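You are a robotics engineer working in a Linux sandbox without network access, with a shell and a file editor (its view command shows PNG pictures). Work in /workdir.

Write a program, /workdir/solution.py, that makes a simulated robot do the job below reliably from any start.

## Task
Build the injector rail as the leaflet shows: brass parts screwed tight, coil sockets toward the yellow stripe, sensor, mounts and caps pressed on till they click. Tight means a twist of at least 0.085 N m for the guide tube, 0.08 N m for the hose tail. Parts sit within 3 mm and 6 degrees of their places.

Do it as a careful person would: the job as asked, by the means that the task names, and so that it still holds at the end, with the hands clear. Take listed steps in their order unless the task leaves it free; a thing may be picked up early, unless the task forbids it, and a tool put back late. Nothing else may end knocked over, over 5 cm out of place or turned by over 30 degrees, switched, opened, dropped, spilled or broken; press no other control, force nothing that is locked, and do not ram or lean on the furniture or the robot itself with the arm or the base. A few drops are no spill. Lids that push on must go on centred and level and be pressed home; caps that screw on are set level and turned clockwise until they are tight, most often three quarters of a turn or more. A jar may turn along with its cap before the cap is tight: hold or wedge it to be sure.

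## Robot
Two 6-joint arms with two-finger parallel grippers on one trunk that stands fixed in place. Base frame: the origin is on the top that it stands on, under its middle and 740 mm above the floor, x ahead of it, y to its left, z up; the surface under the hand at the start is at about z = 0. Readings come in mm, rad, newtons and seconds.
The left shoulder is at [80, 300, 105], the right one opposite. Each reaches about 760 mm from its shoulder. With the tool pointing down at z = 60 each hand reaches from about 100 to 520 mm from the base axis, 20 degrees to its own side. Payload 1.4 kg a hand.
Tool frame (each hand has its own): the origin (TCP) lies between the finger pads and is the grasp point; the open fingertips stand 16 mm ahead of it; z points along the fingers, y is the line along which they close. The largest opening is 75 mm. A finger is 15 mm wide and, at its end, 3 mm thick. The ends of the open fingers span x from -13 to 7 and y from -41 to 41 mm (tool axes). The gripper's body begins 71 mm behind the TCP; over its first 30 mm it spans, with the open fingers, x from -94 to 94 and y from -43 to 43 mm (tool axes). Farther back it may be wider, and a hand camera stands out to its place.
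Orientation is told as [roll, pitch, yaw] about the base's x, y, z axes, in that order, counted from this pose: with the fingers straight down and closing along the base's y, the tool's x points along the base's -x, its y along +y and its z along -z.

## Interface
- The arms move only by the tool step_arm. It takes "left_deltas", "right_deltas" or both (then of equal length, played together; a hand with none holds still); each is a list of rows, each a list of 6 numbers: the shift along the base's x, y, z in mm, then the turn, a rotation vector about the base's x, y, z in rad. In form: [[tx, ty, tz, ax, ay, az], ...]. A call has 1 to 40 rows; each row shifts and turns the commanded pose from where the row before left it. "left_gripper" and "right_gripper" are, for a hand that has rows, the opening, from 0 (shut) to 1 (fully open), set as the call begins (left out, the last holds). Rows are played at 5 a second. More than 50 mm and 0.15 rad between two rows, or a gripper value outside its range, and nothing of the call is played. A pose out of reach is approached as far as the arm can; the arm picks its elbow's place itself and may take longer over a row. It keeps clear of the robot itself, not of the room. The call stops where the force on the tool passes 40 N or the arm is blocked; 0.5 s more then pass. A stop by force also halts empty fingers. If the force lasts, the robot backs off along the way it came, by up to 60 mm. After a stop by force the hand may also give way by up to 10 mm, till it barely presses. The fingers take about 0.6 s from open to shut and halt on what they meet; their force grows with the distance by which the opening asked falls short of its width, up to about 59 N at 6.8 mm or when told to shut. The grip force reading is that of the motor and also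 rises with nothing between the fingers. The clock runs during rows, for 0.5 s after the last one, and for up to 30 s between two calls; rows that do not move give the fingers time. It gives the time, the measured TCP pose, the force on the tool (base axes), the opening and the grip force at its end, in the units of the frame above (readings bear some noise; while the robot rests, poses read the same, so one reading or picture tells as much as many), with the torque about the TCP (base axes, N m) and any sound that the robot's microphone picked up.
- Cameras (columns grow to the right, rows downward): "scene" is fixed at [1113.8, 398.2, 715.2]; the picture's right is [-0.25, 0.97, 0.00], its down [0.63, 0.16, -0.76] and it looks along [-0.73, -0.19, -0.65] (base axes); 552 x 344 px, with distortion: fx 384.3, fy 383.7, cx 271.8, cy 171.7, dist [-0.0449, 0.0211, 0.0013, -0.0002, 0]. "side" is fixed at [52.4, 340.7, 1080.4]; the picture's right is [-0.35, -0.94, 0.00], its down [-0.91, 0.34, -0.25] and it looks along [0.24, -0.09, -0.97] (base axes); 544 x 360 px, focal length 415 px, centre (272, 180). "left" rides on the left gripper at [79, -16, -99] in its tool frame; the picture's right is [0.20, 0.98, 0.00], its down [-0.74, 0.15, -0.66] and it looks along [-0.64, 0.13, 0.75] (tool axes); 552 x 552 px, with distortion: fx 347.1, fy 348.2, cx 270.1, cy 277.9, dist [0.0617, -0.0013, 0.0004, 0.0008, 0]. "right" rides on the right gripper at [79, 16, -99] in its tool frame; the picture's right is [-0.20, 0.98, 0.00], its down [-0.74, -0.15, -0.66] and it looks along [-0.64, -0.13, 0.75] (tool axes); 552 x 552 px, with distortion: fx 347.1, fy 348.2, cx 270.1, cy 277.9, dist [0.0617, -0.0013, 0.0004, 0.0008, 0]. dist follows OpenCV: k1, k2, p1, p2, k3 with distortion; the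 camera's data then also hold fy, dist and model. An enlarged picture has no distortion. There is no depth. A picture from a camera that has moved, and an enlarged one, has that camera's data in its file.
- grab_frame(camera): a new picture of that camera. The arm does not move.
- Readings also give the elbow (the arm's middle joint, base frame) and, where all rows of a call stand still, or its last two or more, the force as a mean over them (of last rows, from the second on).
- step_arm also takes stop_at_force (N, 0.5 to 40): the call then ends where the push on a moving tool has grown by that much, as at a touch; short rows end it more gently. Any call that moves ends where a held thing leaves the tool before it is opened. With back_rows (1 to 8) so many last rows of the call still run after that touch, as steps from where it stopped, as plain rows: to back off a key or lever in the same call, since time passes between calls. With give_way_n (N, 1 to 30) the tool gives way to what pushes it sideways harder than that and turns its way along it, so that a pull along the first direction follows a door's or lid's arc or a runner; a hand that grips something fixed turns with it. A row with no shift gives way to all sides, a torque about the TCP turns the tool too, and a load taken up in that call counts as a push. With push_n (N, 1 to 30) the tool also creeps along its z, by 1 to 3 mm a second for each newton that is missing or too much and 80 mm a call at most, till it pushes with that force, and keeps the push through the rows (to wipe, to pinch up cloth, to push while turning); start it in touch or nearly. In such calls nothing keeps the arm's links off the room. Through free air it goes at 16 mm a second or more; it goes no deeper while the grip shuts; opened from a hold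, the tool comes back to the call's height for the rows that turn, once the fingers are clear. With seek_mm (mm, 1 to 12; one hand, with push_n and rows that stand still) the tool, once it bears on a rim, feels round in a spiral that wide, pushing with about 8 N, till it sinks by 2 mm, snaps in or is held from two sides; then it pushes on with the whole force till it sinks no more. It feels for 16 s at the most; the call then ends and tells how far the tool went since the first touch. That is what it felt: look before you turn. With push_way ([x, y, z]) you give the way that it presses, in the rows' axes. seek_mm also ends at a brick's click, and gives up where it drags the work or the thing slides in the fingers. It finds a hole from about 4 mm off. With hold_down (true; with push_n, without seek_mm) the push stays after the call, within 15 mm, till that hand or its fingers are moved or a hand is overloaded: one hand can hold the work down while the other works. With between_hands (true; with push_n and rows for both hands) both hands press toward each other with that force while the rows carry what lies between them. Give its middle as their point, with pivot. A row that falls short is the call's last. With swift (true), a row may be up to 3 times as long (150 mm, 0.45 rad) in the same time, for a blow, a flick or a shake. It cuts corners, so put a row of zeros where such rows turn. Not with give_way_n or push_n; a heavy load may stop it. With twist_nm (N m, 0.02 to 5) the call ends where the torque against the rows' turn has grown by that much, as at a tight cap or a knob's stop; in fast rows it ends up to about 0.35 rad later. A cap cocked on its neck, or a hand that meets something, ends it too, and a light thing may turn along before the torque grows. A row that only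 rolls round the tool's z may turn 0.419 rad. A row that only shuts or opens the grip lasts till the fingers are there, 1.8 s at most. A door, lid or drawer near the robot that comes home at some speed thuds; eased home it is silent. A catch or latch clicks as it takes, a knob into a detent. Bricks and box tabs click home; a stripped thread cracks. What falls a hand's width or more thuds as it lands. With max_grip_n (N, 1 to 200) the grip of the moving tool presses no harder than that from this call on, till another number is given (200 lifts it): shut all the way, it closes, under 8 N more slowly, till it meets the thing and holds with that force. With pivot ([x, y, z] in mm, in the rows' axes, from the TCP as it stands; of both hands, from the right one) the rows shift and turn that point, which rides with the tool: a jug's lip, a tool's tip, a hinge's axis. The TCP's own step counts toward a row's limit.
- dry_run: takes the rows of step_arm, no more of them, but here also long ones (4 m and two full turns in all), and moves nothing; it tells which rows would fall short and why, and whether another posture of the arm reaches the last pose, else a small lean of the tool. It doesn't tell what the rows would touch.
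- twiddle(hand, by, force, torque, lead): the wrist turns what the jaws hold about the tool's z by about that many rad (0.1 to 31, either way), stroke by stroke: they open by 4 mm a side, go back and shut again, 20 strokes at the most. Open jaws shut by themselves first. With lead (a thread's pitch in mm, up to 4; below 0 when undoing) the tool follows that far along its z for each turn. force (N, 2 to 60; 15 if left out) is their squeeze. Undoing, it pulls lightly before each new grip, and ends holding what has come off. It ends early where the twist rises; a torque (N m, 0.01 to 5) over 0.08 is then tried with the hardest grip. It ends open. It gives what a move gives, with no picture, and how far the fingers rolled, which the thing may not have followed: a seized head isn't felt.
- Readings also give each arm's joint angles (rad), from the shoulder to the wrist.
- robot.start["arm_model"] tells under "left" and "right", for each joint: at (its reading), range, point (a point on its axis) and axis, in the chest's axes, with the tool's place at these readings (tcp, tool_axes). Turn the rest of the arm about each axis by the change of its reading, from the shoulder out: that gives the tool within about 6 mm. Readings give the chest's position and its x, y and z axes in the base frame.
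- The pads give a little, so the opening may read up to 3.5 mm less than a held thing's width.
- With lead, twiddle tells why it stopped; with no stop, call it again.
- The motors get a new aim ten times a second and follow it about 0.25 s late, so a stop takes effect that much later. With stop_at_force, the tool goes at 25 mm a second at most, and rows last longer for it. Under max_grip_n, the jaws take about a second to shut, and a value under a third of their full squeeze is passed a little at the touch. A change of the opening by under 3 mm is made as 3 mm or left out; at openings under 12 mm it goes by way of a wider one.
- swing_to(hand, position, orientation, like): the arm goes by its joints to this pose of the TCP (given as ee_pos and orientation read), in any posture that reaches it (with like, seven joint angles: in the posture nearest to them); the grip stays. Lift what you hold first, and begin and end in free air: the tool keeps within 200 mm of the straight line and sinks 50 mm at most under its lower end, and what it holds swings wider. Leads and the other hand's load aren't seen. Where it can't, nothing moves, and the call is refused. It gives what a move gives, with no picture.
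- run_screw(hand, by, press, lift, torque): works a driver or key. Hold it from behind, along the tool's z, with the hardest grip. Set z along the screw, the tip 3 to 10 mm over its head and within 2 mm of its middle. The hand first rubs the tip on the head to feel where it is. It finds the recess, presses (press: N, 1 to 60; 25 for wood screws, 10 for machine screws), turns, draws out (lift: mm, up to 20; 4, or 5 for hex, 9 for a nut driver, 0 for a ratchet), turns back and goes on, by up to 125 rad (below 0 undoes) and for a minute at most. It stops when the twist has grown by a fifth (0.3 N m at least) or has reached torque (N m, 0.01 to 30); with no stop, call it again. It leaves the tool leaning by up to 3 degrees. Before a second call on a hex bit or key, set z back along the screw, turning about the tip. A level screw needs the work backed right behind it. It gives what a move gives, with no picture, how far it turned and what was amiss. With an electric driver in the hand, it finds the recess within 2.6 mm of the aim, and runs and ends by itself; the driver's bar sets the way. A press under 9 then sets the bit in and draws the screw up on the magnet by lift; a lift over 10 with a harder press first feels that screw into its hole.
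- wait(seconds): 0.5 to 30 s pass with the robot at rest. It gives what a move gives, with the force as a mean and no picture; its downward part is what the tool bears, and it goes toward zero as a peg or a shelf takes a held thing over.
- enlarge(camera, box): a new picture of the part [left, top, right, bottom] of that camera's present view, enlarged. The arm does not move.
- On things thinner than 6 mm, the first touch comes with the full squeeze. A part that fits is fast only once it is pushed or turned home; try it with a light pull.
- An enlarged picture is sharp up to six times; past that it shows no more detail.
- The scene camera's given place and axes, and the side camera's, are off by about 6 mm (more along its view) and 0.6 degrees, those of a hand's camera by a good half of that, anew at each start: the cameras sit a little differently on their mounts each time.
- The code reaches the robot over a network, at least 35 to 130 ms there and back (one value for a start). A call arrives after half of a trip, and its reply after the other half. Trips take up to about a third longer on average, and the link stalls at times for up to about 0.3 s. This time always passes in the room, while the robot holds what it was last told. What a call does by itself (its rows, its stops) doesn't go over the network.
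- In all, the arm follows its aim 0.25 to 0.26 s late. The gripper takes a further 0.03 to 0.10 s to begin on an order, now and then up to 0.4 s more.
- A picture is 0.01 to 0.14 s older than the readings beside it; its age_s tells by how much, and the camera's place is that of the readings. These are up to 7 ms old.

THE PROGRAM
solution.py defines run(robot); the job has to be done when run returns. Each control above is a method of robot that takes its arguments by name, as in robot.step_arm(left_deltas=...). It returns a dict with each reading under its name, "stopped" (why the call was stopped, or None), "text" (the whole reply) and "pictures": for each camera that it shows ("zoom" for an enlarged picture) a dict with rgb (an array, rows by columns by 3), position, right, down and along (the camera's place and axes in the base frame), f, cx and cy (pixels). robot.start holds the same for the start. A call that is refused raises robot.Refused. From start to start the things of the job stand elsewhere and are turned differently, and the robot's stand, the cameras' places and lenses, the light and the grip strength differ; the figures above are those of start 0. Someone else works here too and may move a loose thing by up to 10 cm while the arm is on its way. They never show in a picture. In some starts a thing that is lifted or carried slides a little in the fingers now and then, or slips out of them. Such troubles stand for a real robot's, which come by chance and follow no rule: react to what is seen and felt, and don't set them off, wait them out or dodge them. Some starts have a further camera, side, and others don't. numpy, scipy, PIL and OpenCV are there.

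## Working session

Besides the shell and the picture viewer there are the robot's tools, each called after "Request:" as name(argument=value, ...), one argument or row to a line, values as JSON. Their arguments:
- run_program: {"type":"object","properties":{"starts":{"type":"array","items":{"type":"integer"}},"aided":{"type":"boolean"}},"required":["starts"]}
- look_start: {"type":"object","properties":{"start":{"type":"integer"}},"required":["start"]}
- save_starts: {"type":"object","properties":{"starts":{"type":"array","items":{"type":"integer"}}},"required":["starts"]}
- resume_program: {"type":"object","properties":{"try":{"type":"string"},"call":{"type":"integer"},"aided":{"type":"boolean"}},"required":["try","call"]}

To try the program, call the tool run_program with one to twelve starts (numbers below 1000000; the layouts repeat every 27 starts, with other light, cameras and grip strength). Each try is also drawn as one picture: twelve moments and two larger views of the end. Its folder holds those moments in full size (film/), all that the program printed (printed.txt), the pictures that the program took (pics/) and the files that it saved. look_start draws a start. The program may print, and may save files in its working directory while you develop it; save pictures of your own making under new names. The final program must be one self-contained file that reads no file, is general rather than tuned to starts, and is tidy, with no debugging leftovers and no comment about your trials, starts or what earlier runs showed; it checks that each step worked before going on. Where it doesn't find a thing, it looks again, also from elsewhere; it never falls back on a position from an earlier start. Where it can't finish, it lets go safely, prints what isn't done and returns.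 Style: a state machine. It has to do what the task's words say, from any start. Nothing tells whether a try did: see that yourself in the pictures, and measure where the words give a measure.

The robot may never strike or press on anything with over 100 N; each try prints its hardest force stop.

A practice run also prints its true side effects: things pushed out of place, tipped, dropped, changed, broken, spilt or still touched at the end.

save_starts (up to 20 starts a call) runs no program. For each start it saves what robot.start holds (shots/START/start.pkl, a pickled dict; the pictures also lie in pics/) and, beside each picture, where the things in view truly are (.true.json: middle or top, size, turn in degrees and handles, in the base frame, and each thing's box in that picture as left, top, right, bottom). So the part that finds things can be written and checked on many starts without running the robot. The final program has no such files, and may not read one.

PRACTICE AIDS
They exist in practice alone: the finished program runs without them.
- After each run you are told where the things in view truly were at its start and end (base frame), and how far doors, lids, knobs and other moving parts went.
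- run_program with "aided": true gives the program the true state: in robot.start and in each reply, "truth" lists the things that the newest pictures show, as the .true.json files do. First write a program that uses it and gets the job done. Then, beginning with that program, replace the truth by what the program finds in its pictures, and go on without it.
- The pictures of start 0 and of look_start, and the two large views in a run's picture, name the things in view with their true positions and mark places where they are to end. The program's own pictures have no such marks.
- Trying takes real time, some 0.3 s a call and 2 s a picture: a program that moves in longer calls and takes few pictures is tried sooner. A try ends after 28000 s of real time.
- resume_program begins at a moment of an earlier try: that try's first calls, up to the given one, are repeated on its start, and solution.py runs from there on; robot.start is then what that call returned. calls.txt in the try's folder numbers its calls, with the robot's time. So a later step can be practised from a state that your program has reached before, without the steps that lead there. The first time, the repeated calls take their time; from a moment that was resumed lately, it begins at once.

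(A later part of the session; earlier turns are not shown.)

```bash
cd /workdir; cat src/e_room.py src/f_arm.py src/g_bench.py
```

```text
# ----------------------------------------------------------------- obstacles

def block(T, x, y, z, radius=0.0):
    """An obstacle: a box in the frame T, grown sideways by a radius."""
    low, high = np.array([x, y, z], float).T
    return inv(T @ pose(p=(low + high) / 2)), (high - low) / 2, radius


def pillar(x, y, radius, top, bottom=0.0):
    return block(np.eye(4), (x, x), (y, y), (bottom, top), radius)


def blocks_of(model, T):
    """Obstacles that stand for a model's solids."""
    blocks = []
    for corners, centre, half in zip(model.corners, model.centres, (np.ptp(c, axis=0) / 2 for c in model.corners)):
        if half[2] > 0.5:
            radius = half[:2].max() if len(corners) > 8 else 0.0
            half = half * [0, 0, 1] if radius else half
            blocks.append(block(T, *zip(centre - half, centre + half), radius))
    return blocks


def distances(blocks, points):
    """Each point's distance from the nearest of some obstacles."""
    if not blocks:
        return np.full(len(points), np.inf)
    T, half, radius = (np.array(column) for column in zip(*blocks))
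    d = np.abs(points @ T[:, :3, :3].transpose(0, 2, 1) + T[:, None, :3, 3]) - half[:, None]
    side = (np.hypot(np.maximum(d[..., 0], 0), np.maximum(d[..., 1], 0))
            + np.minimum(np.maximum(d[..., 0], d[..., 1]), 0) - radius[:, None])
    outside = np.hypot(np.maximum(side, 0), np.maximum(d[..., 2], 0))
    return (outside + np.minimum(np.maximum(side, d[..., 2]), 0)).min(0)


def finger_balls():
    sections = [(16, -4.8, 2.5, 2), (9, -11, 3.4, 3), (2, -17.5, 4.3, 3), (-5, -24, 5.1, 4), (-12, -30, 6, 4),
                (-22, -39, 10, 4), (-32, -48, 14, 4), (-43, -66, 18, 5), (-49, -88, 21, 6), (-64, -93, 22, 6)]
    return np.array([(x, y, z, 0) for z, back, thick, n in sections
                     for x in np.linspace(back, 4.8, n) for y in (0, thick)])


FINGER_BALLS = finger_balls()
PALM_BALLS = np.array([(x, y, -68, 12) for x in np.linspace(-82, -6, 4) for y in np.linspace(-37, 37, 4)]
                      + [(-44, 0, z, 32) for z in (-100, -135, -166)] + [(-80, 0, -92, 18)]
                      + [(-10, 0, -112, 12)])
CAMERA_BALLS = np.array([(80, -16, -102, 17), (84, -17, -116, 21),
                         (10, -7, -113, 11), (30, -10, -113, 11), (50, -13, -113, 11)])


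def tool_balls(hand, width):
    """Balls (x, y, z, radius) that stand for the hand, in the tool frame."""
    finger = FINGER_BALLS + [0, width / 2, 0, 0]
    return np.concatenate([finger, finger * [1, -1, 1, 1], PALM_BALLS, CAMERA_BALLS * [1, SIDE[hand], 1, 1]])


def link_balls(q, hand):
    """Balls that stand for the arm between the shoulder and the hand."""
    shoulder, elbow, pitch, yaw = (np.array(p) for p in skeleton(q, hand)[0])
    motor = yaw - 55 * rz(q[0]) @ ry(q[1] + q[2] + q[3])[:, 0]
    centres = [*np.linspace(shoulder, elbow, 6)[1:], *np.linspace(elbow, pitch, 6)[1:], motor]
    return np.column_stack([centres, [40] * 5 + [45] * 4 + [40, 36]])


def load_balls(kind, held):
    """Balls that stand for a part at a pose in the tool frame."""
    model = kind.model
    radii = [max(np.ptp(corners, axis=0)) / 2 for corners in model.corners]
    return np.column_stack([apply(held, model.centres), radii])


GUARD_BALLS = np.array([(-3, 15, -12, 19), (-8, -14, 0, 20), (-35, -2, -66, 48), (-54, -2, -136, 48), (81, -17, -118, 32),
                        (-6, 32, -68, 21), (-6, -26, -63, 25), (-78, 38, -61, 13), (-78, -34, -66, 20)], float)
MAST = [(0, 0, 30, 1200), (0, 0, 55, 45)]
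MAST_BLOCKS = [pillar(*upright) for upright in MAST]


def guard_room(q, hand):
    """How far the arm is from where the robot stops it to spare its foot, its upper link or the mast."""
    joints, T = skeleton(q, hand)
    points, foot = apply(T, GUARD_BALLS[:, :3] * [1, SIDE[hand], 1]), arm_base(hand) + [6, 0, -61]
    rooms = [(joints[3] - arm_base(hand)) @ rz(q[0])[:, 0] - 60]
    if q[2] > 1.6:
        for a, b, radius in ((*np.array(joints[:2]), 42), (foot - [0, 74, 0], foot + [0, 74, 0], 31)):
            along = np.clip((points - a) @ (b - a) / norm(b - a) ** 2, 0, 1)
            rooms.append((np.linalg.norm(points - a - np.outer(along, b - a), axis=1) - GUARD_BALLS[:, 3]).min() - radius)
    if q[0] * SIDE[hand] < -0.8:
        links = link_balls(q, hand)
        rooms.append((distances(MAST_BLOCKS, points) - GUARD_BALLS[:, 3]).min() - 2)
        rooms.append((distances(MAST_BLOCKS, links[:, :3]) - links[:, 3]).min() - 24)
    return min(rooms)


class Space:
    """What one arm, with a given opening and load, has to keep clear of."""

    def __init__(self, arm, blocks, width, load=()):
        self.hand, self.base, self.to_read, self.blocks = arm.hand, arm.base, arm.to_read, blocks
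        self.balls = np.concatenate([tool_balls(arm.hand, width), np.reshape(load, (-1, 4))])
        self.centres = np.array([inv(T)[:3, 3] for T, _, _ in blocks])
        self.radii = np.array([norm(half) + radius for _, half, radius in blocks])

    def near(self, point, reach):
        close = np.linalg.norm(self.centres - point, axis=1) < self.radii + reach
        return [self.blocks[i] for i in np.flatnonzero(close)]

    def room(self, q, tips_on_table=False):
        """The least clearance in this posture, up to 40 mm."""
        T, links = self.base @ forward(q, self.hand), link_balls(q, self.hand)
        links[:, :3] = apply(self.base, links[:, :3])
        points, radii = apply(T, self.balls[:, :3]), self.balls[:, 3]
        above = points[:, 2] - radii
        if tips_on_table:
            above = above[self.balls[:, 2] < -20]
        own = guard_room(self.to_read(q), self.hand) - 2
        hand = distances(self.near(apply(T, (-15, 0, -70)), 175), points) - radii
        arm = distances(self.near(links[7, :3], 260), links[3:, :3]) - links[3:, 3]
        return min(40.0, above.min(), hand.min(), arm.min(), own)

    def is_clear(self, route, margin, ends):
        """Whether a route keeps the margin; near the ends, given as (place, room), it needs no more than they have."""
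        for a, b in zip(route, route[1:]):
            n = math.ceil(np.abs((b - a) * [500, 500, 450, 260, 190, 110]).sum() / 14) + 1
            for share in sorted(np.linspace(0, 1, n + 1), key=lambda s: abs(s - 0.5)):
                q = a + (b - a) * share
                tcp = forward(q, self.hand)[:3, 3]
                if self.room(q) < min(margin, *(room + 0.25 * norm(tcp - place) for place, room in ends)):
                    return False
        return True

    def raised(self, q, height):
        """A posture like q with the hand that much higher, tilted outward where the wrist needs it."""
        T = forward(q, self.hand)
        for tilt in np.arange(0, 50, 7) * DEG:
            for back in (0, 0.6):
                R = rz(q[0]) @ ry(-tilt) @ rz(-q[0]) @ T[:3, :3]
                up = inverse(pose(R, T[:3, 3] + rz(q[0]) @ [-back * height, 0, height]), self.hand)
                if joint_room(up) > 0.04:
                    return up
        return q

    def arches(self, start, goal):
        """Routes from start to goal that go higher and higher."""
        yield [start, goal]
        low = [forward(q, self.hand)[2, 3] for q in (start, goal)]
        for level in (65, 90, 115, 140, 170, 210):
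            a, b = (self.raised(q, max(0.0, level - z)) for q, z in zip((start, goal), low))
            yield [start, a, b, goal]
            yield [start, a, self.raised((a + b) / 2, 45), b, goal]
        a, b = (self.raised(q, max(0.0, 130 - z)) for q, z in zip((start, goal), low))
        for high in ((-0.3, 1.65, 1.45), (-0.6, 1.8, 1.45)):
            folded = [np.array([q[0], *high, 0, q[5]]) for q in (start, goal)]
            yield [start, a, *folded, b, goal]
            yield [start, *folded, goal]

    def detour(self, start, goal, margin, ends):
        """A route through random postures, grown from both ends."""
        trees, random = ([[start]], [[goal]]), np.random.default_rng(0)
        for _ in range(400):
            tree = trees[random.integers(2)]
            q = np.clip(tree[random.integers(len(tree))][-1] + random.normal(0, 0.4, 6) * random.random(),
                        JOINT_LOW + 0.1, JOINT_HIGH - 0.1)
            if joint_room(q) > 0.05 and self.room(q) > margin:
                nearest = [min(tree, key=lambda branch: norm(branch[-1] - q)) for tree in trees]
                joined = [self.is_clear([branch[-1], q], margin, ends) for branch in nearest]
                if all(joined):
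                    return nearest[0] + [q] + nearest[1][::-1]
                if any(joined):
                    trees[joined.index(True)].append(nearest[joined.index(True)] + [q])
        return None

    def route(self, start, goal):
        """Postures that lead from start to goal, as low as the things between them allow; or None."""
        ends = [(forward(q, self.hand)[:3, 3], self.room(q) - 1.5) for q in (start, goal)]
        for margin in (16, 8):
            for route in self.arches(start, goal):
                if self.is_clear(route, margin, ends):
                    return route
        return self.detour(start, goal, 8, ends) or self.detour(start, goal, 3, ends)


# ---------------------------------------------------------------------- arms

FULL_WIDTH = 75.0
GIVE = 1.3  # mm by which the arm yields to a newton
HELD_UP = 9.5  # mm above its aim, from which on the hand must be resting on something


class Trouble(Exception):
    """A step did not work out."""


class Arm:
    """Moves one arm. Poses and postures are true ones, as far as the calibration knows them."""

    def __init__(self, robot, hand, calibration):
        self.robot, self.hand, self.calibration = robot, hand, calibration
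        self.reading = robot.start
        self.command = read_pose(self.reading, hand)
        self.table = None
        self.awake = self.calibrated = self.parked = self.snapped = False

    @property
    def read_q(self):
        q = inverse(read_pose(self.reading, self.hand), self.hand)
        if joint_room(q) > -0.1:
            return q
        j, s = self.reading[self.hand + "_joint angles"], SIDE[self.hand]
        return np.array([-s * j[0], j[1], j[3], j[4], s * (j[5] - math.pi / 2), s * j[6]])

    @property
    def q(self):
        return self.read_q + self.calibration.joint_error(self.hand, self.read_q)

    @property
    def base(self):
        return self.calibration.base(self.hand)

    @property
    def shoulder(self):
        return apply(self.base, arm_base(self.hand))

    @property
    def pose(self):
        return self.base @ forward(self.q, self.hand)

    @property
    def width(self):
        return self.reading[self.hand + "_gripper_width"]

    def to_read(self, q):
        return q - self.calibration.joint_error(self.hand, q)

    def room_at(self, q):
        return -1.0 if q is None else min(joint_room(self.to_read(q)), joint_room(q) + 0.03)

    def solve(self, T, margin=0.05):
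        q = inverse(inv(self.base) @ T, self.hand)
        return q if self.room_at(q) > margin else None

    def aim(self, q):
        return forward(np.clip(self.to_read(q), JOINT_LOW + 0.012, JOINT_HIGH - 0.012), self.hand)

    def note(self, reading, trust):
        """Takes in a reply. The command is drawn toward the measured pose by some share, or more when far off."""
        self.reading = reading
        self.snapped |= "snap" in reading["text"] or "click" in reading["text"]
        d = gap(self.command, read_pose(reading, self.hand))
        if reading.get("stopped") or "out of reach" in reading["text"]:
            trust = 1.0
        elif trust:
            trust = max(trust, 1 - 3.5 / (norm(d[:3]) + 1e-9))
        self.command = self.command @ small(trust * d)

    def rows(self, aims):
        return [[float(x) for x in (*(B - A)[:3, 3], *turn_vector(B[:3, :3] @ A[:3, :3].T))]
                for A, B in zip([self.command, *aims], aims)]

    def play(self, aims, width=None, trust=0.25, **options):
        """Plays poses, given as the readings would have them. Gives the reason for a stop, if there was one."""
        if width is not None:
            options[self.hand + "_gripper"] = float(np.clip(width / FULL_WIDTH, 0, 1))
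        while aims:
            aims = [T for A, B in zip([self.command, *aims], aims) for T in between(A, B, 45, 0.145)]
            reading = self.robot.step_arm(**{self.hand + "_deltas": self.rows(aims[:40])}, **options)
            self.command, aims = aims[:40][-1], aims[40:]
            self.note(reading, trust)
            if reading.get("stopped") or aims and "would meet" in reading["text"]:
                return reading.get("stopped") or "it would meet the robot"
        return None

    def is_allowed(self, q):
        """Asks the robot whether it would let the arm into a posture."""
        aims = [self.aim(step) for step in np.linspace(self.q, q, 7)[1:]]
        return "no clear posture" not in self.robot.dry_run(**{self.hand + "_deltas": self.rows(aims)})["text"]

    def follow(self, route, width=None):
        """Goes through some postures, gently at the start and at the end."""
        route = [self.q, *route[1:]]
        dense = [a + (b - a) * s for a, b in zip(route, route[1:]) for s in np.linspace(0, 1, 30)]
        aims = [self.aim(q) for q in dense]
        steps = [gap(A, B) for A, B in zip(aims, aims[1:])]
        rows = np.cumsum([0] + [max(norm(d[:3]) / 36, norm(d[3:]) / 0.115) + 1e-6 for d in steps])
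        n = math.ceil(rows[-1]) + 1
        pace = np.cumsum([min(1.0, (i + 1) / 2, (n - i) / 2) for i in range(n)])
        at = pace / pace[-1] * rows[-1]
        postures = np.column_stack([np.interp(at, rows, column) for column in np.transpose(dense)])
        aims = [self.aim(q) for q in postures]
        stopped = self.play(aims + aims[-1:], width)
        if stopped:
            raise Trouble("the arm was stopped: " + stopped)

    def aim_at(self, T):
        q = inverse(inv(self.base) @ T, self.hand)
        if q is None:
            raise Trouble("a pose is out of reach")
        return self.aim(q)

    def slide(self, T, step=12.0, width=None):
        """Goes straight to a pose."""
        stopped = self.play(between(self.command, self.aim_at(T), step, 0.008 * step), width)
        if stopped:
            raise Trouble("the arm was stopped: " + stopped)
        if self.pose[2, 3] > T[2, 3] + HELD_UP:
            raise Trouble("something is in the way under the hand")

    def settle(self, T, tolerance, point=(0, 0, 12), tries=6):
        """Corrects until a point of the tool is that near to its place; along the tool twice that will do."""
        for attempt in range(tries + 1):
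            miss = (apply(self.pose, point) - apply(T, point)) @ T[:3, :3]
            if norm(miss * [1, 1, 0.5]) < tolerance * (1 + 0.08 * attempt) or attempt == tries:
                return norm(miss)
            self.command = self.command @ small(0.3 * gap(self.command, read_pose(self.reading, self.hand)))
            self.slide(T, 6)

    def push(self, force, aims=None, rows=5, **options):
        """Pushes straight down. The command then lies beyond the tool by as much as the arm yields."""
        way = (self.aim_at(shift(z=-5) @ self.pose) - self.aim_at(self.pose))[:3, 3]
        way /= norm(way)
        stopped = self.play(aims or [self.command] * rows, trust=1.0, push_n=force, push_way=way.tolist(), **options)
        borne = np.clip(-way @ self.reading[self.hand + "_contact_force"], 0, 40)
        self.command = shift(*way * GIVE * borne * (not stopped)) @ self.command
        return stopped

    def grip(self, width):
        self.play([self.command], width, 0.0)

    def rise(self, height, width=None):
        """Goes straight up, by less where the arm's reach ends."""
        for share in (1.0, 0.6, 0.3):
            T = shift(z=height * share) @ self.pose
            if self.solve(T, 0) is not None:
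                self.slide(T, 10, width)
                self.settle(T, 4.0, tries=2)
                break

    def picture(self, box=None):
        if box is None:
            return self.robot.grab_frame(camera=self.hand)["pictures"][self.hand]
        return self.robot.enlarge(camera=self.hand, box=box)["pictures"]["zoom"]


# --------------------------------------------------------------------- bench

BENCH_HALF_WIDTH = 520.0
FLOORS = {"brass": 0.1, "blue": 0.12, "green": 0.1, "orange": 0.04, "black": 0.25, "steel": 0.012}
LEAST_SCORE = {"brass": 0.4, "blue": 0.4, "green": 0.35, "orange": 0.35, "black": 0.45, "steel": 0.3}


class Bench:
    """What is known to be where, in the rail's frame."""

    def __init__(self, calibration, arms):
        self.calibration, self.arms = calibration, arms
        self.slots, self.parts, self.leaflet = assembly(), [], None
        self.failed_poses, self.barred_poses, self.dismissed, self.fallen = [], [], [], set()

    def fitted(self, without=()):
        return [(slot.kind.model, slot.seen) for slot in self.slots if slot.filled and slot not in without]

    def fixtures(self, without=()):
        return [(RAIL, np.eye(4)), (HOLDER, np.eye(4)), *self.fitted(without)]

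    def robot_blocks(self):
        stand = self.calibration.stand()
        uprights = MAST + [(*arm_base(hand)[:2], 48, 140) for hand in HANDS]
        return [block(stand, (x, x), (y, y), (0, top), radius) for x, y, radius, top in uprights]

    def parked_balls(self, arm):
        q = park_posture(arm.hand)
        balls = np.concatenate([link_balls(q, arm.hand), [(*apply(forward(q, arm.hand), (-20, 0, -70)), 110)]])
        return np.column_stack([apply(arm.base, balls[:, :3]), balls[:, 3]])

    def tall_blocks(self, arm):
        """The robot with its other arm parked, the leaflet and the neighbours' benches."""
        blocks = self.robot_blocks()
        for other in self.arms:
            if other is not arm:
                blocks += [pillar(x, y, r, z + r, z - r) for x, y, z, r in self.parked_balls(other)]
        if self.leaflet is None:
            blocks.append(block(np.eye(4), (170, 500), (-330, 330), (0, 280)))
        else:
            blocks.append(block(self.leaflet @ pose(ry(27 * DEG)), (-3, 40), (-218, 218), (0, 300)))
            blocks.append(block(self.leaflet, (75, 200), (-218, 218), (0, 150)))
            blocks.append(block(self.leaflet, (30, 200), (-218, 218), (0, 60)))
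        for side in (1, -1):
            beyond = sorted((side * BENCH_HALF_WIDTH, side * 1200))
            blocks += [block(np.eye(4), (-150, 0), beyond, (0, 90)), block(np.eye(4), (0, 500), beyond, (0, 290))]
        return blocks

    def blocks(self, arm, without=()):
        things = self.fixtures(without) + [(part.kind.model, part.pose) for part in self.parts if part not in without]
        return self.tall_blocks(arm) + [b for model, T in things for b in blocks_of(model, T)]

    def prepare(self, view):
        """Gives a view its camera's pose, and marks where it shows the open table."""
        view.camera = self.calibration.camera(view)
        things = [(RAIL, np.eye(4)), *self.fitted()] + ([] if self.leaflet is None else [(LEAFLET, self.leaflet)])
        solids = [apply(T, corners) for model, T in things for corners in model.corners]
        for T, half, radius in self.robot_blocks():
            solids.append(apply(inv(T), rod("", radius, -half[2], half[2], sides=12)[1]))
        view.open = view.valid & ~view.cover(solids, inv(view.camera), round(view.f / 170))
        return view

    def find_leaflet(self, views):
        self.leaflet = None
        place = Plan([self.prepare(view) for view in views]).leaflet()
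        if place is not None:
            steps = itertools.product(range(-8, 17, 3), range(-48, 49, 3), np.arange(-3, 4, 1.5) * DEG)
            self.leaflet = max((place @ flat(*step) for step in steps), key=lambda T: leaflet_fit(views, T)) @ shift(-4)

    def guises(self, paint):
        """The kinds and stances in which loose parts of some paint may still be found."""
        return [(kind, stance) for kind in KINDS for stance in kind.stances
                if kind.paint == paint and (stance not in kind.rare or kind in self.fallen)
                and any(slot.kind is kind and not slot.filled for slot in self.slots)]

    def within_reach(self, point):
        return (abs(point[1]) < BENCH_HALF_WIDTH - 15 and apply(inv(self.calibration.stand()), point)[0] > -50
                and min(norm(point - arm.shoulder) for arm in self.arms) < 820)

    def lookouts(self):
        """Places all over the bench, so that close views of them show all of it."""
        points = np.array([(x, y, 10.0) for x in range(-260, 401, 150) for y in range(-425, 426, 170)])
        room = distances(self.tall_blocks(self.arms[0]), points)
        return [point for point in points[room > 10] if self.within_reach(point)]

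    def detect(self, views):
        """The parts that some views show."""
        plan, found = Plan(views), []
        for paint, floor in FLOORS.items():
            points = [np.array([x, y, 0.0]) for x, y in plan.peaks(paint, floor)] if self.guises(paint) else []
            points = [point for point in points if self.within_reach(point) and not (
                paint in ("steel", "black") and distances(blocks_of(HOLDER, np.eye(4)), point[None])[0] < 5)]
            free = (point for point in points
                    if all(norm(part.centre[:2] - point[:2]) > part.kind.radius + 11 for part in found))
            for point in itertools.islice(free, 45):
                part = identify(views, point, self.guises(paint))
                if part and part.score > LEAST_SCORE[paint] and not any(overlap(part, other) for other in found):
                    found.append(part)
        return found

    def update(self, views):
        """Takes in what some views show: parts that have come, moved or gone. Nearer views count for more."""
        found = self.detect(views)
        for known in list(self.parts):
            guises = [guise for guise in self.guises(known.kind.paint) if guise[0] is known.kind]
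            if not guises:
                self.forget(known)
            elif not any(part.kind is known.kind and overlap(known, part) for part in found):
                again = identify(views, known.place[:3, 3], guises)
                if again and again.score < 0.45 * known.score and again.seen_from < known.seen_from + 130:
                    self.forget(known)
        for part in found:
            if all(part.seen_from < known.seen_from + 130 if part.kind is known.kind else part.score > known.score
                   for known in self.parts if overlap(known, part)):
                self.enter(part)

    def enter(self, part):
        """Notes a part in place of those that were thought to be there."""
        mistakes = sum(other.kind is part.kind and norm(other.centre - part.centre) < 16 for other in self.dismissed)
        part.setbacks = max(part.setbacks, 2 * mistakes)
        for known in self.parts:
            if overlap(known, part):
                self.forget(known)
                part.setbacks = max(part.setbacks, known.setbacks * (known.kind is part.kind))
        self.parts.append(part)

    def forget(self, part):
        self.parts = [other for other in self.parts if other is not part]

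    def free_spots(self, arms, toward, without):
        """A few places on the table with room around them, in easy reach of some arms, the best first."""
        points = np.array([(x, y, 2.0) for x in range(-240, 241, 20) for y in range(-420, 421, 20)])
        plates = [block(arm.base @ shift(*arm_base(arm.hand)[:2]), (-40, 40), (-105, 105), (0, 4)) for arm in self.arms]
        room = distances(self.blocks(arms[0], without), points)
        score = np.minimum(room, 85) - np.linalg.norm(points[:, :2] - toward[:2], axis=1) / 14
        score -= np.maximum(150 - distances(self.tall_blocks(arms[0]), points + 140 * UP), 0) * 0.5
        score[(room < 35) | (distances(plates, points) < 30)] = -np.inf
        for arm in arms:
            reach = np.linalg.norm(points[:, :2] - arm.shoulder[:2], axis=1)
            score -= np.maximum(np.abs(reach - 310) - 70, 0) * 0.7
        spots = []
        while len(spots) < 7 and score.max() > -100:
            spots.append(points[score.argmax(), :2])
            score[np.linalg.norm(points[:, :2] - spots[-1], axis=1) < 75] = -np.inf
        return spots


def overlap(a, b):
    """Whether two parts would stand in each other's room."""
    if norm(a.centre[:2] - b.centre[:2]) > 55:
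        return False
    a, b = sorted((a, b), key=lambda part: part.kind.length)
    room = distances(blocks_of(b.kind.model, b.pose), np.array([(*a.centre[:2], b.centre[2])]))[0]
    return room < a.kind.radius + (3 if a.kind is PLUNGER and b.kind is not PLUNGER else -3)
```

```bash
cd /workdir; cat src/h_plan.py src/i_eyes.py
```

```text
# ------------------------------------------------------------------ planning

TIP_CORNERS = np.array([(x, y, 16.0) for x in (-4.8, 4.8) for y in (-1, 1)])
TIP_CLEARANCE, PAD = 2.5, 8.0
PICK_HOVER, SEAT_HOVER, LET_GO = 38.0, 6.0, 7.0


def between_fingers(kind, held, margin=0.0):
    """Where the closing fingers meet a part: the least and the greatest y."""
    x, y, z = apply(held, kind.skin).T
    met = y[(z < 16 + margin) & (x < 4.8 + margin) & (x > 0.9 * z - 19.2 - 1.35 * margin)]
    return np.array([met.min(), met.max()]) if len(met) else np.zeros(2)


def across_socket(kind, held):
    return kind is COIL and abs(held[1, 0]) > 0.95


def on_nut(kind, held):
    return kind.paint == "brass" and np.ptp(between_fingers(kind, held, -4.0)) > 22.5


def grip_width(kind, held):
    """The opening with which a part is held."""
    return 42.0 if across_socket(kind, held) else 25.5 if on_nut(kind, held) else 2 * kind.radius


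def centred(kind, held):
    """A part's pose in the tool's frame after the closing fingers have centred and squared it."""
    axis = held[:3, 2]
    point = apply(held, (0, 0, -(held[:3, 3] - [0, 0, PAD]) @ axis))
    hinge = np.cross(axis, axis * [1, 0, 1])
    square = turn(hinge / (norm(hinge) + 1e-9) * math.asin(abs(axis[1])))
    held = pose(square, point * [1, 0, 1]) @ shift(*-point) @ held
    return held @ pose(rz(math.atan(held[1, 1] / held[1, 0]))) @ shift(-6) if across_socket(kind, held) else held


def misfit(kind, held):
    """By how much the fingers may close on something else than the section that they should take."""
    spans = np.array([np.ptp(between_fingers(kind, held, margin)) for margin in (-1.0, 1.0)])
    return 0.0 if on_nut(kind, held) else np.abs(spans - grip_width(kind, held)).max()


def clearance(T, width):
    """The height of the hand's lowest point."""
    balls = tool_balls("left", width)
    return (balls[:, :3] @ T[2, :3] + T[2, 3] - balls[:, 3]).min()


class Grasp:
    """A way to take a part.

    tool: the tool's pose in the part's place; way: the way out from there; held: the part's pose in the tool's frame.
    """

    def __init__(self, kind, rest, tool, width, cost, way=UP):
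        self.tool, self.width, self.cost, self.way = tool, width, cost, way
        self.held = centred(kind, inv(tool) @ rest)


def plain_grasp(kind, stance, cost, R, height, skew=0.0):
    """The pads on the part's axis, or as near to it as the table lets them."""
    rest = kind.stances[stance]
    aside = 6 * across_socket(kind, inv(pose(R)) @ rest)
    T = pose(R, apply(rest, (aside, 0, height))) @ shift(z=-PAD)
    width = 2 * (kind.radius + aside) / math.cos(skew) + 16 * abs(math.tan(skew))
    lift = max(0.0, TIP_CLEARANCE - apply(T, TIP_CORNERS * [1, width / 2 + 7, 1])[:, 2].min()) / -R[2, 2]
    grasp = Grasp(kind, rest, T @ shift(z=-lift), width, cost)
    return grasp if lift < 11 and misfit(kind, grasp.held) < 1 and not on_nut(kind, grasp.held) else None


def grasps_for(kind, stance):
    """The usual ways to take a part in some stance, the best first. A positive tilt brings the camera down."""
    grasps = []
    if stance in LYING:
        for spin, tilt, lean, skew, k in itertools.product(
                (0, 180), (48, 44, 38, 30, 20, 10, 0, -15, -30), (0, 10, -10, 20, -20),
                (0, 12, -12, 22, -22, 32, -32), range(len(kind.grips))):
            spread_of_pads = (kind.radius * abs(math.sin(skew * DEG)) + 4.8) / math.cos(skew * DEG)
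            low, high = kind.body[0] + spread_of_pads, kind.body[1] - spread_of_pads
            if low < high and not (k and (lean or skew)):
                R = rx(lean * DEG) @ rz((spin + skew) * DEG) @ ry(-tilt * DEG) @ DOWN
                cost = abs(tilt) / 15 + abs(lean) / 3 + (skew / 7) ** 2 + k / 2
                height = kind.grips[k] if kind.length > 30 or abs(tilt) > 35 else kind.grips[k] - 4
                height = max((low + high) / 2, min(height, high - 3)) if skew else height
                options = (plain_grasp(kind, stance, cost + more / 2, R, height + more, skew * DEG)
                           for more in (0, 2, 4, 6) if not more or height + more < high + 2)
                grasps.append(next(filter(None, options), None))
    else:
        heights = kind.grips if stance == "upright" else [kind.length - h for h in kind.grips]
        for spin, tilt, k in itertools.product(range(0, 360, 15), (0, 10, 20, 30, 38, 45, 50, 55, -15, -30, -38),
                                               range(len(heights))):
            awkward = 3 * (kind is COIL and abs(math.sin(spin * DEG)) > 0.4)
            R = rz(spin * DEG) @ ry(-tilt * DEG) @ DOWN
            grasps.append(plain_grasp(kind, stance, abs(tilt) / 5 + k + awkward, R, heights[k]))
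    return sorted(filter(None, grasps), key=lambda grasp: grasp.cost)


GRASPS = {(kind, stance): grasps_for(kind, stance) for kind in KINDS for stance in kind.stances}
ODD_RANGE = np.array([(-75 * DEG, -45 * DEG, -120 * DEG, 0.2, PAD, 0), (75 * DEG, 72 * DEG, 120 * DEG, 0.88, 14, 4)])


def odd_grasp(part, outward, yaw, tilt, spin, share, pad, lift):
    """A grasp from any side, for a part at the end of the arm's reach or in a tight place."""
    kind, rest = part.kind, part.kind.stances[part.stance]
    R = rz(outward + yaw) @ ry(-tilt) @ rz(spin) @ DOWN
    T = pose(R, apply(rest, (0, 0, share * kind.length)) + lift * UP) @ shift(z=-pad)
    points = apply(inv(T) @ rest, kind.skin[::3])
    across = points[points[:, 2] < 20, 1]
    skew, lean = math.asin(abs(R[:, 1] @ rest[:3, 2])), math.asin(abs(R[2, 1]))
    way = UP - R[:, 1] * R[2, 1] - 0.6 * R[:, 2]
    cost = 10 + (skew / DEG / 7) ** 2 + (lean / DEG / 12) ** 2 + (pad - PAD) / 2 + abs(share - 0.65) * 6 + lift
    return Grasp(kind, rest, T @ shift(y=(across.max() + across.min()) / 2), np.ptp(across), cost, way / norm(way))


class Move:
    """Taking a part with one arm and putting it down again. into: the slot, or else result: the part afterwards."""

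    def __init__(self, arm, grasp, opening, cost, held):
        self.arm, self.grasp, self.opening, self.cost, self.held = arm, grasp, opening, cost, held
        self.tilt = math.atan2(-held[0, 2], -held[2, 2])
        self.goal = self.into = self.result = None

    @property
    def target(self):
        """The pose in which the part is left."""
        return self.goal @ self.held

    def ending(self, cost, goal, into=None, result=None):
        move = Move(self.arm, self.grasp, self.opening, self.cost + cost, self.held)
        move.goal, move.into, move.result = goal, into, result
        return move


def release_width(kind, move):
    """The opening with which a part is left on the table."""
    return min(move.opening, grip_width(kind, move.held) + 18)


def likeness(A, B):
    return max(0.0, 1 - norm(gap(A, B) * [1, 1, 1, 40, 40, 40]) / 40)


def cheapest(options):
    return min(options, key=lambda option: option[0], default=None)


class Planner:
    """Finds the next move that brings a part toward its slot. A daring one goes nearer to things and to limits."""

    def __init__(self, bench, arms, part, slot, daring):
        self.bench, self.arms, self.part, self.slot, self.kind = bench, arms, part, slot, part.kind
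        self.margin, self.daring, self.memory = 2.0 if daring else 4.0, daring, {}
        self.blocks = {arm: bench.blocks(arm, [part]) for arm in arms}
        self.to_base = {arm: inv(arm.base) for arm in arms}

    def once(self, work, *arguments, key=None):
        """What some work gives; it is done only the first time."""
        key = (work, key or arguments)
        if key not in self.memory:
            self.memory[key] = work(*arguments)
        return self.memory[key]

    def space(self, arm, width):
        return Space(arm, self.blocks[arm], width)

    def postures(self, arm, T, out):
        """The postures at a pose and at the end of a way out from it; None where the arm has none."""
        postures = []
        for share in (0, 1):
            postures.append(inverse(self.to_base[arm] @ shift(*share * out) @ T, arm.hand))
            if joint_room(postures[-1]) < 0.02 or arm.room_at(postures[-1]) < (0.035 if self.daring else 0.06):
                return None
        return postures

    def price(self, arm, T, width, out, on_table=True):
        """What it costs to be at a pose and to come and go by some way; None where that can't be done."""
        postures, space = self.postures(arm, T, out), self.once(self.space, arm, width)
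        room = space.room(postures[0], on_table) if postures else -1
        if room < self.margin or space.room(postures[1]) < self.margin:
            return None
        if any(likeness(T, other) > 0.7 for other in self.bench.barred_poses):
            return None
        failures = sum(likeness(T, other) for other in self.bench.failed_poses)
        return max(0.0, 10 - room) / 2 + max(0.0, 0.25 - min(map(arm.room_at, postures))) * 10 + 8 * failures

    def odd_grasps(self, arm, part):
        """Tries grasps at random, then ever nearer to the best of them."""
        outward = math.atan2(*(part.centre - arm.shoulder)[1::-1]) - heading(part.place)
        random, pool = np.random.default_rng(len(self.bench.failed_poses)), []
        for count in range(7000 if norm(part.centre - arm.shoulder) < 800 else 0):
            x = random.uniform(*ODD_RANGE)
            if count > 3500 and pool:
                x = np.clip(pool[random.integers(len(pool[:12]))][1] + 0.1 * (x - ODD_RANGE.mean(0)), *ODD_RANGE)
            grasp = odd_grasp(part, outward, *x)
            T, opening = part.place @ grasp.tool, round(grasp.width + 11)
            postures = opening <= FULL_WIDTH and self.postures(arm, T, PICK_HOVER * part.place[:3, :3] @ grasp.way)
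            if postures:
                room = self.once(self.space, arm, opening).room(postures[0], True)
                short = max(0.0, self.margin + 1 - room) + max(0.0, TIP_CLEARANCE - clearance(grasp.tool, opening))
                short += min(3.0, max(0.0, misfit(part.kind, grasp.held) - 1))
                pool = sorted([*pool, (grasp.cost + 12 * short, x, grasp)], key=lambda entry: entry[0])[:400]
        return [grasp for _, _, grasp in pool if misfit(part.kind, grasp.held) < 1.5
                and clearance(grasp.tool, grasp.width + 11) > TIP_CLEARANCE - 0.5]

    def picks(self, part):
        """The ways to take a part, the cheapest for each way of holding it."""
        found = {}
        for arm in self.arms:
            odd = self.odd_grasps(arm, part) if self.daring and part is self.part else []
            for grasp in GRASPS[self.kind, part.stance] + odd:
                key = self.hold(arm, grasp.held, 0.4)
                for extra, cost in ((18, 0), (11, 1.5))[grasp in odd:]:
                    if grasp.cost < min(found[key].cost if key in found else 99, 15 + 99 * (part is self.part)):
                        opening = min(round(grasp.width + extra), FULL_WIDTH)
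                        out = PICK_HOVER * part.place[:3, :3] @ grasp.way
                        price = self.price(arm, part.place @ grasp.tool, opening, out)
                        if price is not None:
                            if key not in found or grasp.cost + price + cost < found[key].cost:
                                found[key] = Move(arm, grasp, opening, grasp.cost + price + cost, grasp.held)
                            break
        return sorted(found.values(), key=lambda move: move.cost)

    def hold(self, arm, held, fineness=1.0):
        """A key that is the same for grasps that hold the part alike."""
        numbers = [*held[:3, 3], *50 * held[:3, 2], *10 * held[:3, 0] * (self.kind is COIL)]
        return (arm, *np.round(np.array(numbers) * fineness))

    def seating(self, pick):
        """The best (cost, tool pose) that puts a held part home, or None."""
        options, rise = [], self.slot.entry + 2 * SEAT_HOVER - self.slot.pose[2, 3] + 10
        low, high = (-68, -35) if self.kind is SENSOR else (-8, 36)
        for spin in range(0, 1 if self.kind is COIL else 360, 10) if low < pick.tilt / DEG < high else ():
            T = self.slot.pose @ pose(rz(spin * DEG)) @ inv(pick.held)
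            price = self.price(pick.arm, T, grip_width(self.kind, pick.held) + LET_GO, rise * UP, False)
            if price is not None:
                options.append((price + abs(pick.arm.solve(T, 0)[5]) / 2, T))
        return cheapest(options)

    def endings(self, pick, stance):
        """Tool poses, in the frame of the new place, that leave the part in some stance; with their costs."""
        held, options = pick.held, []
        rolls = (0, 16, -16, 45, -45, 75, -75) if self.kind is COIL else (0, 180, 12, -12, 168, -168)
        for lean, roll in itertools.product((0, 4, -4, 8, -8, 12, -12), rolls if stance in LYING else [0]):
            spin = roll * DEG + (0 if self.kind is COIL else math.atan2(held[1, 0], held[1, 1]))
            T = pose(ry(lean * DEG)) @ self.kind.stances[stance] @ pose(rz(spin))
            T = self.kind.resting(T) @ inv(held)
            if T[2, 2] < 0 and clearance(T, grip_width(self.kind, held) + LET_GO) > TIP_CLEARANCE - 1.5:
                options.append((abs(lean) / 2 + 2 * bool(roll % 180), T))
        return sorted(options, key=lambda option: option[0])[:3]

    def putting(self, pick, result):
        """The best (cost, tool pose) that leaves a held part as result; a round one may stand turned any way."""
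        options, width = [], release_width(self.kind, pick)
        for cost, T in self.once(self.endings, pick, result.stance, key=(self.hold(pick.arm, pick.held), result.stance)):
            for spin in [0] if directed(self.kind, result.stance) else range(0, 360, 20):
                if not options or cost + 0.5 < cheapest(options)[0]:
                    goal = result.place @ pose(rz(spin * DEG)) @ T
                    price = self.price(pick.arm, goal, width, PICK_HOVER * UP)
                    options += [] if price is None else [(cost + price, goal)]
        return cheapest(options)

    def finish(self, pick, result=None):
        """The move that starts with a pick and ends in the slot, or else as result; None if there is none."""
        key = self.hold(pick.arm, pick.held)
        if result is None:
            option = self.once(self.seating, pick, key=key)
            return option and pick.ending(*option, into=self.slot)
        option = self.once(self.putting, pick, result, key=(key, result))
        return option and pick.ending(*option, result=result)

    def best_move(self, part, result=None):
        best = None
        for pick in self.once(self.picks, part)[:40]:
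            if best and pick.cost >= best.cost:
                break
            move = self.finish(pick, result)
            best = move if move and (best is None or move.cost < best.cost) else best
        return best

    def stopovers(self):
        """Places and stances in which the part might be put down on its way."""
        target = self.slot.pose[:3, 3]
        groups = [[min(self.arms, key=lambda arm: norm(arm.shoulder - target))]] + [self.arms] * (len(self.arms) > 1)
        states = []
        for group in groups:
            spots = self.bench.free_spots(group, (2 * target + self.part.centre) / 3, [self.part])
            for stance, spot in itertools.product(self.kind.stances, spots):
                if self.part.stance in (stance, *self.kind.rare) or stance not in ("inverted", *self.kind.rare):
                    out = math.atan2(*(spot - group[0].shoulder[:2])[::-1])
                    turns = (90, -90, 135, -135, 180, 0) if directed(self.kind, stance) else (0,)
                    states += [Part(self.kind, stance, flat(*spot, out + a * DEG)) for a in turns]
        return states

    def search(self, part, depth):
        """The first move of the best way that it finds with so many stopovers; its cost is that of the whole way."""
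        if depth == 0:
            return self.best_move(part)
        moves, last_stance = [], "lying" if self.kind is SENSOR else "upright"
        for result in self.once(self.stopovers):
            if result is not part and (depth > 1 or result.stance == last_stance):
                move = self.best_move(part, result)
                then = move and self.once(self.search, result, depth - 1)
                if then:
                    move.cost += then.cost + 6
                    moves.append(move)
                    if len(moves) > 2 or part is not self.part:
                        break
        return min(moves, key=lambda move: move.cost, default=None)

    def next_move(self):
        best = None
        for depth in range(4):
            move = self.search(self.part, depth)
            if move and (best is None or move.cost < best.cost):
                best = move
            if best and best.cost < 10 * (depth + 1) + self.once(self.picks, self.part)[0].cost:
                break
        return best

    def still_suits(self, move, place):
        """Whether a move's grasp can be made with the part a little off its place."""
        self.margin, self.daring = 1.5, True
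        out = PICK_HOVER * place[:3, :3] @ move.grasp.way
        return self.price(move.arm, place @ move.grasp.tool, move.opening, out) is not None

    def amend(self, move, held):
        """The rest of a move, planned anew for the part as it really sits in the fingers."""
        pick = Move(move.arm, move.grasp, move.opening, 0.0, held)
        self.memory = {(self.picks, (self.part,)): [pick]}
        return self.finish(pick, move.result) or self.next_move()


# ------------------------------------------------------------------- looking

BLANKET = block(np.eye(4), (-900, 900), (-900, 900), (0, 30))
SURVEY_SWINGS = {"left": np.arange(-1.0, 1.9, 0.4), "right": np.arange(1.0, -1.1, -0.4)}
HELD_SPREAD = spread((1.0, 0.5, 0.8), (0.7, 1.5, 1.0))
SLIPPED_SPREAD = spread((4.0, 0.7, 5.0), (1.0, 12.0, 2.0))


def survey_posture(hand, swing):
    return np.array([swing, -0.1, 1.45, 1.45, -0.45 * SIDE[hand], 1.57 * SIDE[hand]])


def park_posture(hand):
    return np.array([0.5 * SIDE[hand], -0.6, 1.9, 1.45, 0, 0])


class Eyes:
    """Takes the hand cameras where they can see, and measures things in their pictures."""

    def __init__(self, bench):
        self.bench, self.calibration = bench, bench.calibration

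    def try_travel(self, arm, q, width=None, load=()):
        space = Space(arm, self.bench.blocks(arm) + [BLANKET], max(arm.width, width or 0), load)
        route = None if q is None else space.route(arm.q, q)
        if route:
            arm.parked = False
            arm.follow(route, width)
        return bool(route)

    def travel(self, arm, q, width=None, load=()):
        if not self.try_travel(arm, q, width, load):
            raise Trouble("no clear way for the arm")

    def view(self, arm, picture, masked=True):
        view = View(picture, arm.hand, arm.read_q, arm.width, arm.table)
        if masked:
            view.hide_hand(self.calibration.mount(arm.hand), 4)
        view.camera = self.calibration.camera(view)
        return view

    def zoom(self, arm, point, span, masked=True):
        """An enlarged view of a ball around a point."""
        lens = arm.robot.start["pictures"][arm.hand]
        place = apply(inv(arm.pose @ self.calibration.mount(arm.hand)), point)
        size = np.array(lens["rgb"].shape[1::-1])
        half = int(np.clip(span * lens["f"] / place[2], size[0] / 11, size.min() / 2))
        centre = np.clip(place[:2] / place[2] * lens["f"] + [lens["cx"], lens["cy"]], half, size - half).astype(int)
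        return self.view(arm, arm.picture([int(x) for x in (*(centre - half), *(centre + half))]), masked)

    def look(self, arm, others=()):
        """A view of the bench, and the rail's fit in it if it shows. others: (model, pose) of more things."""
        view = self.view(arm, arm.picture())
        things = [(model, inv(view.camera) @ T) for model, T in [*self.bench.fitted(), *others]]
        fit = sight_rail(view, self.calibration, things)
        return self.bench.prepare(view), fit

    def viewpoints(self, arm, point, ranges):
        """Postures that show a point in the free half of the picture: (posture, angle from above, range)."""
        blocks, mount = self.bench.blocks(arm), self.calibration.mount(arm.hand)
        space, tall = Space(arm, blocks + [BLANKET], arm.width), self.bench.tall_blocks(arm)
        out = math.atan2(*(point - arm.shoulder)[1::-1])
        for tilt, lean, roll, distance in itertools.product((-20, -5, 10, 25, 40), (0, 22, -22, 44, -44),
                                                            (0, 35, -35, 70, -70, 105, -105), ranges):
            R = rz(out) @ ry(-tilt * DEG) @ rx(lean * DEG) @ rz(roll * DEG) @ DOWN
            ray = R @ mount[:3, :3] @ [0, -0.33, 0.944]
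            q = arm.solve(pose(R, point - ray * distance - R @ mount[:3, 3]), 0.08) if ray[2] < -0.5 else None
            sight = point - np.outer(np.arange(30, distance, 20), ray)
            if q is not None and distances(tall, sight).min() > 15 and space.room(q) > 18:
                yield q, math.acos(-ray[2]), distance

    def go_to_see(self, arm, point, used):
        """Takes the camera near a point, a little aslant from above, unlike the postures in a list; adds to that."""
        def cost(option):
            q, slant, distance = option
            sameness = sum(max(0.0, 1 - norm(q - other)) for other in used)
            return abs(slant - 32 * DEG) * 4 + distance / 120 + norm(q - arm.q) / 2 + sameness * 6
        for ranges in ((210, 270), (340, 420, 500)):
            for q, _, _ in sorted(self.viewpoints(arm, point, ranges), key=cost)[:3]:
                if self.try_travel(arm, q):
                    used.append(q)
                    return True
        return False

    def survey(self, arm):
        """Views of the table all around an arm, from high up."""
        shots, swings = [], SURVEY_SWINGS[arm.hand]
        for swing in swings if abs(arm.q[0] - swings[0]) < abs(arm.q[0] - swings[-1]) else swings[::-1]:
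            q = survey_posture(arm.hand, swing)
            if not self.calibration.x.any():
                arm.parked = False
                arm.follow([arm.q, q], 0)
            elif not self.try_travel(arm, q, 0):
                continue
            shots.append((arm.picture(), arm.read_q, arm.width))
        shots = shots or [(arm.picture(), arm.read_q, arm.width)]
        if arm.table is None:
            arm.table = table_colour([picture for picture, _, _ in shots])
        views = [View(picture, arm.hand, q, width, arm.table) for picture, q, width in shots]
        for view in views:
            view.hide_hand(self.calibration.mount(arm.hand), 6)
        return views

    def calibrate(self, arm, count=9):
        """Looks at the rail from postures that differ much, and from others if it shows too seldom. Gives the views."""
        views, fits = [], 0
        for end, ranges in ((70, (200, 290, 380)), (30, (290, 380)), (10, (250, 330, 420))):
            options = [q for y in (-end, end) for q, _, _ in self.viewpoints(arm, np.array([0, y, 20]), ranges)]
            chosen = [arm.q]
            while options and len(chosen) <= count:
                chosen.append(max(options, key=lambda q: min(norm((q - c) * [1, 1, 1, 1, 1, 0.6]) for c in chosen)))
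            todo = chosen[1:]
            while todo:
                q = todo.pop(int(np.argmin([norm(q - arm.q) for q in todo])))
                if self.try_travel(arm, q):
                    view, fit = self.look(arm)
                    views.append(view)
                    fits += fit is not None
            arm.calibrated = fits >= 4
            if arm.calibrated:
                break
        return views

    def loose_part(self, arm, part):
        """Looks closely at where a part should be, and notes what is there. Gives that if it is of the same kind."""
        view = self.zoom(arm, part.centre, 52)
        others = [(model, inv(view.camera) @ T) for model, T in self.bench.fixtures()]
        found = recognise(view, part, self.bench.guises(part.kind.paint), others)
        self.bench.forget(part)
        if found:
            found.setbacks = part.setbacks
            self.bench.enter(found)
        return found if found and found.kind is part.kind else None

    def held_part(self, arm, kind, held, view=None):
        """Measures a part's pose in the tool's frame, from where it should be; None if it isn't seen there."""
        if view is None:
            view = self.zoom(arm, apply(arm.pose @ held, (0, 0, kind.length / 2)), 36, masked=False)
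        view.valid, to_camera, A = view.inside, inv(self.calibration.mount(arm.hand)), adjoint(inv(held))
        hand = [(Model([("unsure", corners) for corners in hand_solids(grip_width(kind, held))], spacing=500), to_camera)]
        fits = [Fit(view, kind.model, to_camera @ held, A @ covariance @ A.T, reach * view.f / 130, hand)
                for covariance, reach in ((HELD_SPREAD, 2.0), (SLIPPED_SPREAD, 7.0))]
        fit = fits[1] if fits[1].support > fits[0].support + 0.08 else fits[0]
        return inv(to_camera) @ fit.pose if fit.support > 0.35 else None

    def seated_part(self, arm, slot):
        """Measures the pose of the part in a slot from where the hand is; None if it isn't seen there."""
        view, rail = self.look(arm)
        camera = view.camera if rail is None else inv(rail.pose)
        if slot.kind in (COIL, PLUNGER):
            view = self.zoom(arm, apply(slot.pose, (0, 0, 15)), 45)
        things = [(model, inv(camera) @ T) for model, T in self.bench.fixtures([slot])]
        yaws = range(0, 60, 12) if slot.fastening == "screw" else range(-24, 25, 12) if slot.kind is COIL else [0]
        reach = view.f / norm(slot.pose[:3, 3] - camera[:3, 3])
        guesses = [inv(camera) @ slot.pose @ pose(rz(yaw * DEG), (0, 0, z)) for z in range(0, 12, 2) for yaw in yaws]
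        fits = [Fit(view, slot.kind.model, T, spread((0.6, 0.6, 2), (2, 2, 8)), 2 * reach, things)
                for T in sorted(guesses, key=lambda T: agreement(view, slot.kind.model, T, things))[-3:]]
        fit = max(fits, key=lambda fit: fit.support)
        return camera @ fit.pose if fit.support > 0.45 and fit.length > 12 else None
```

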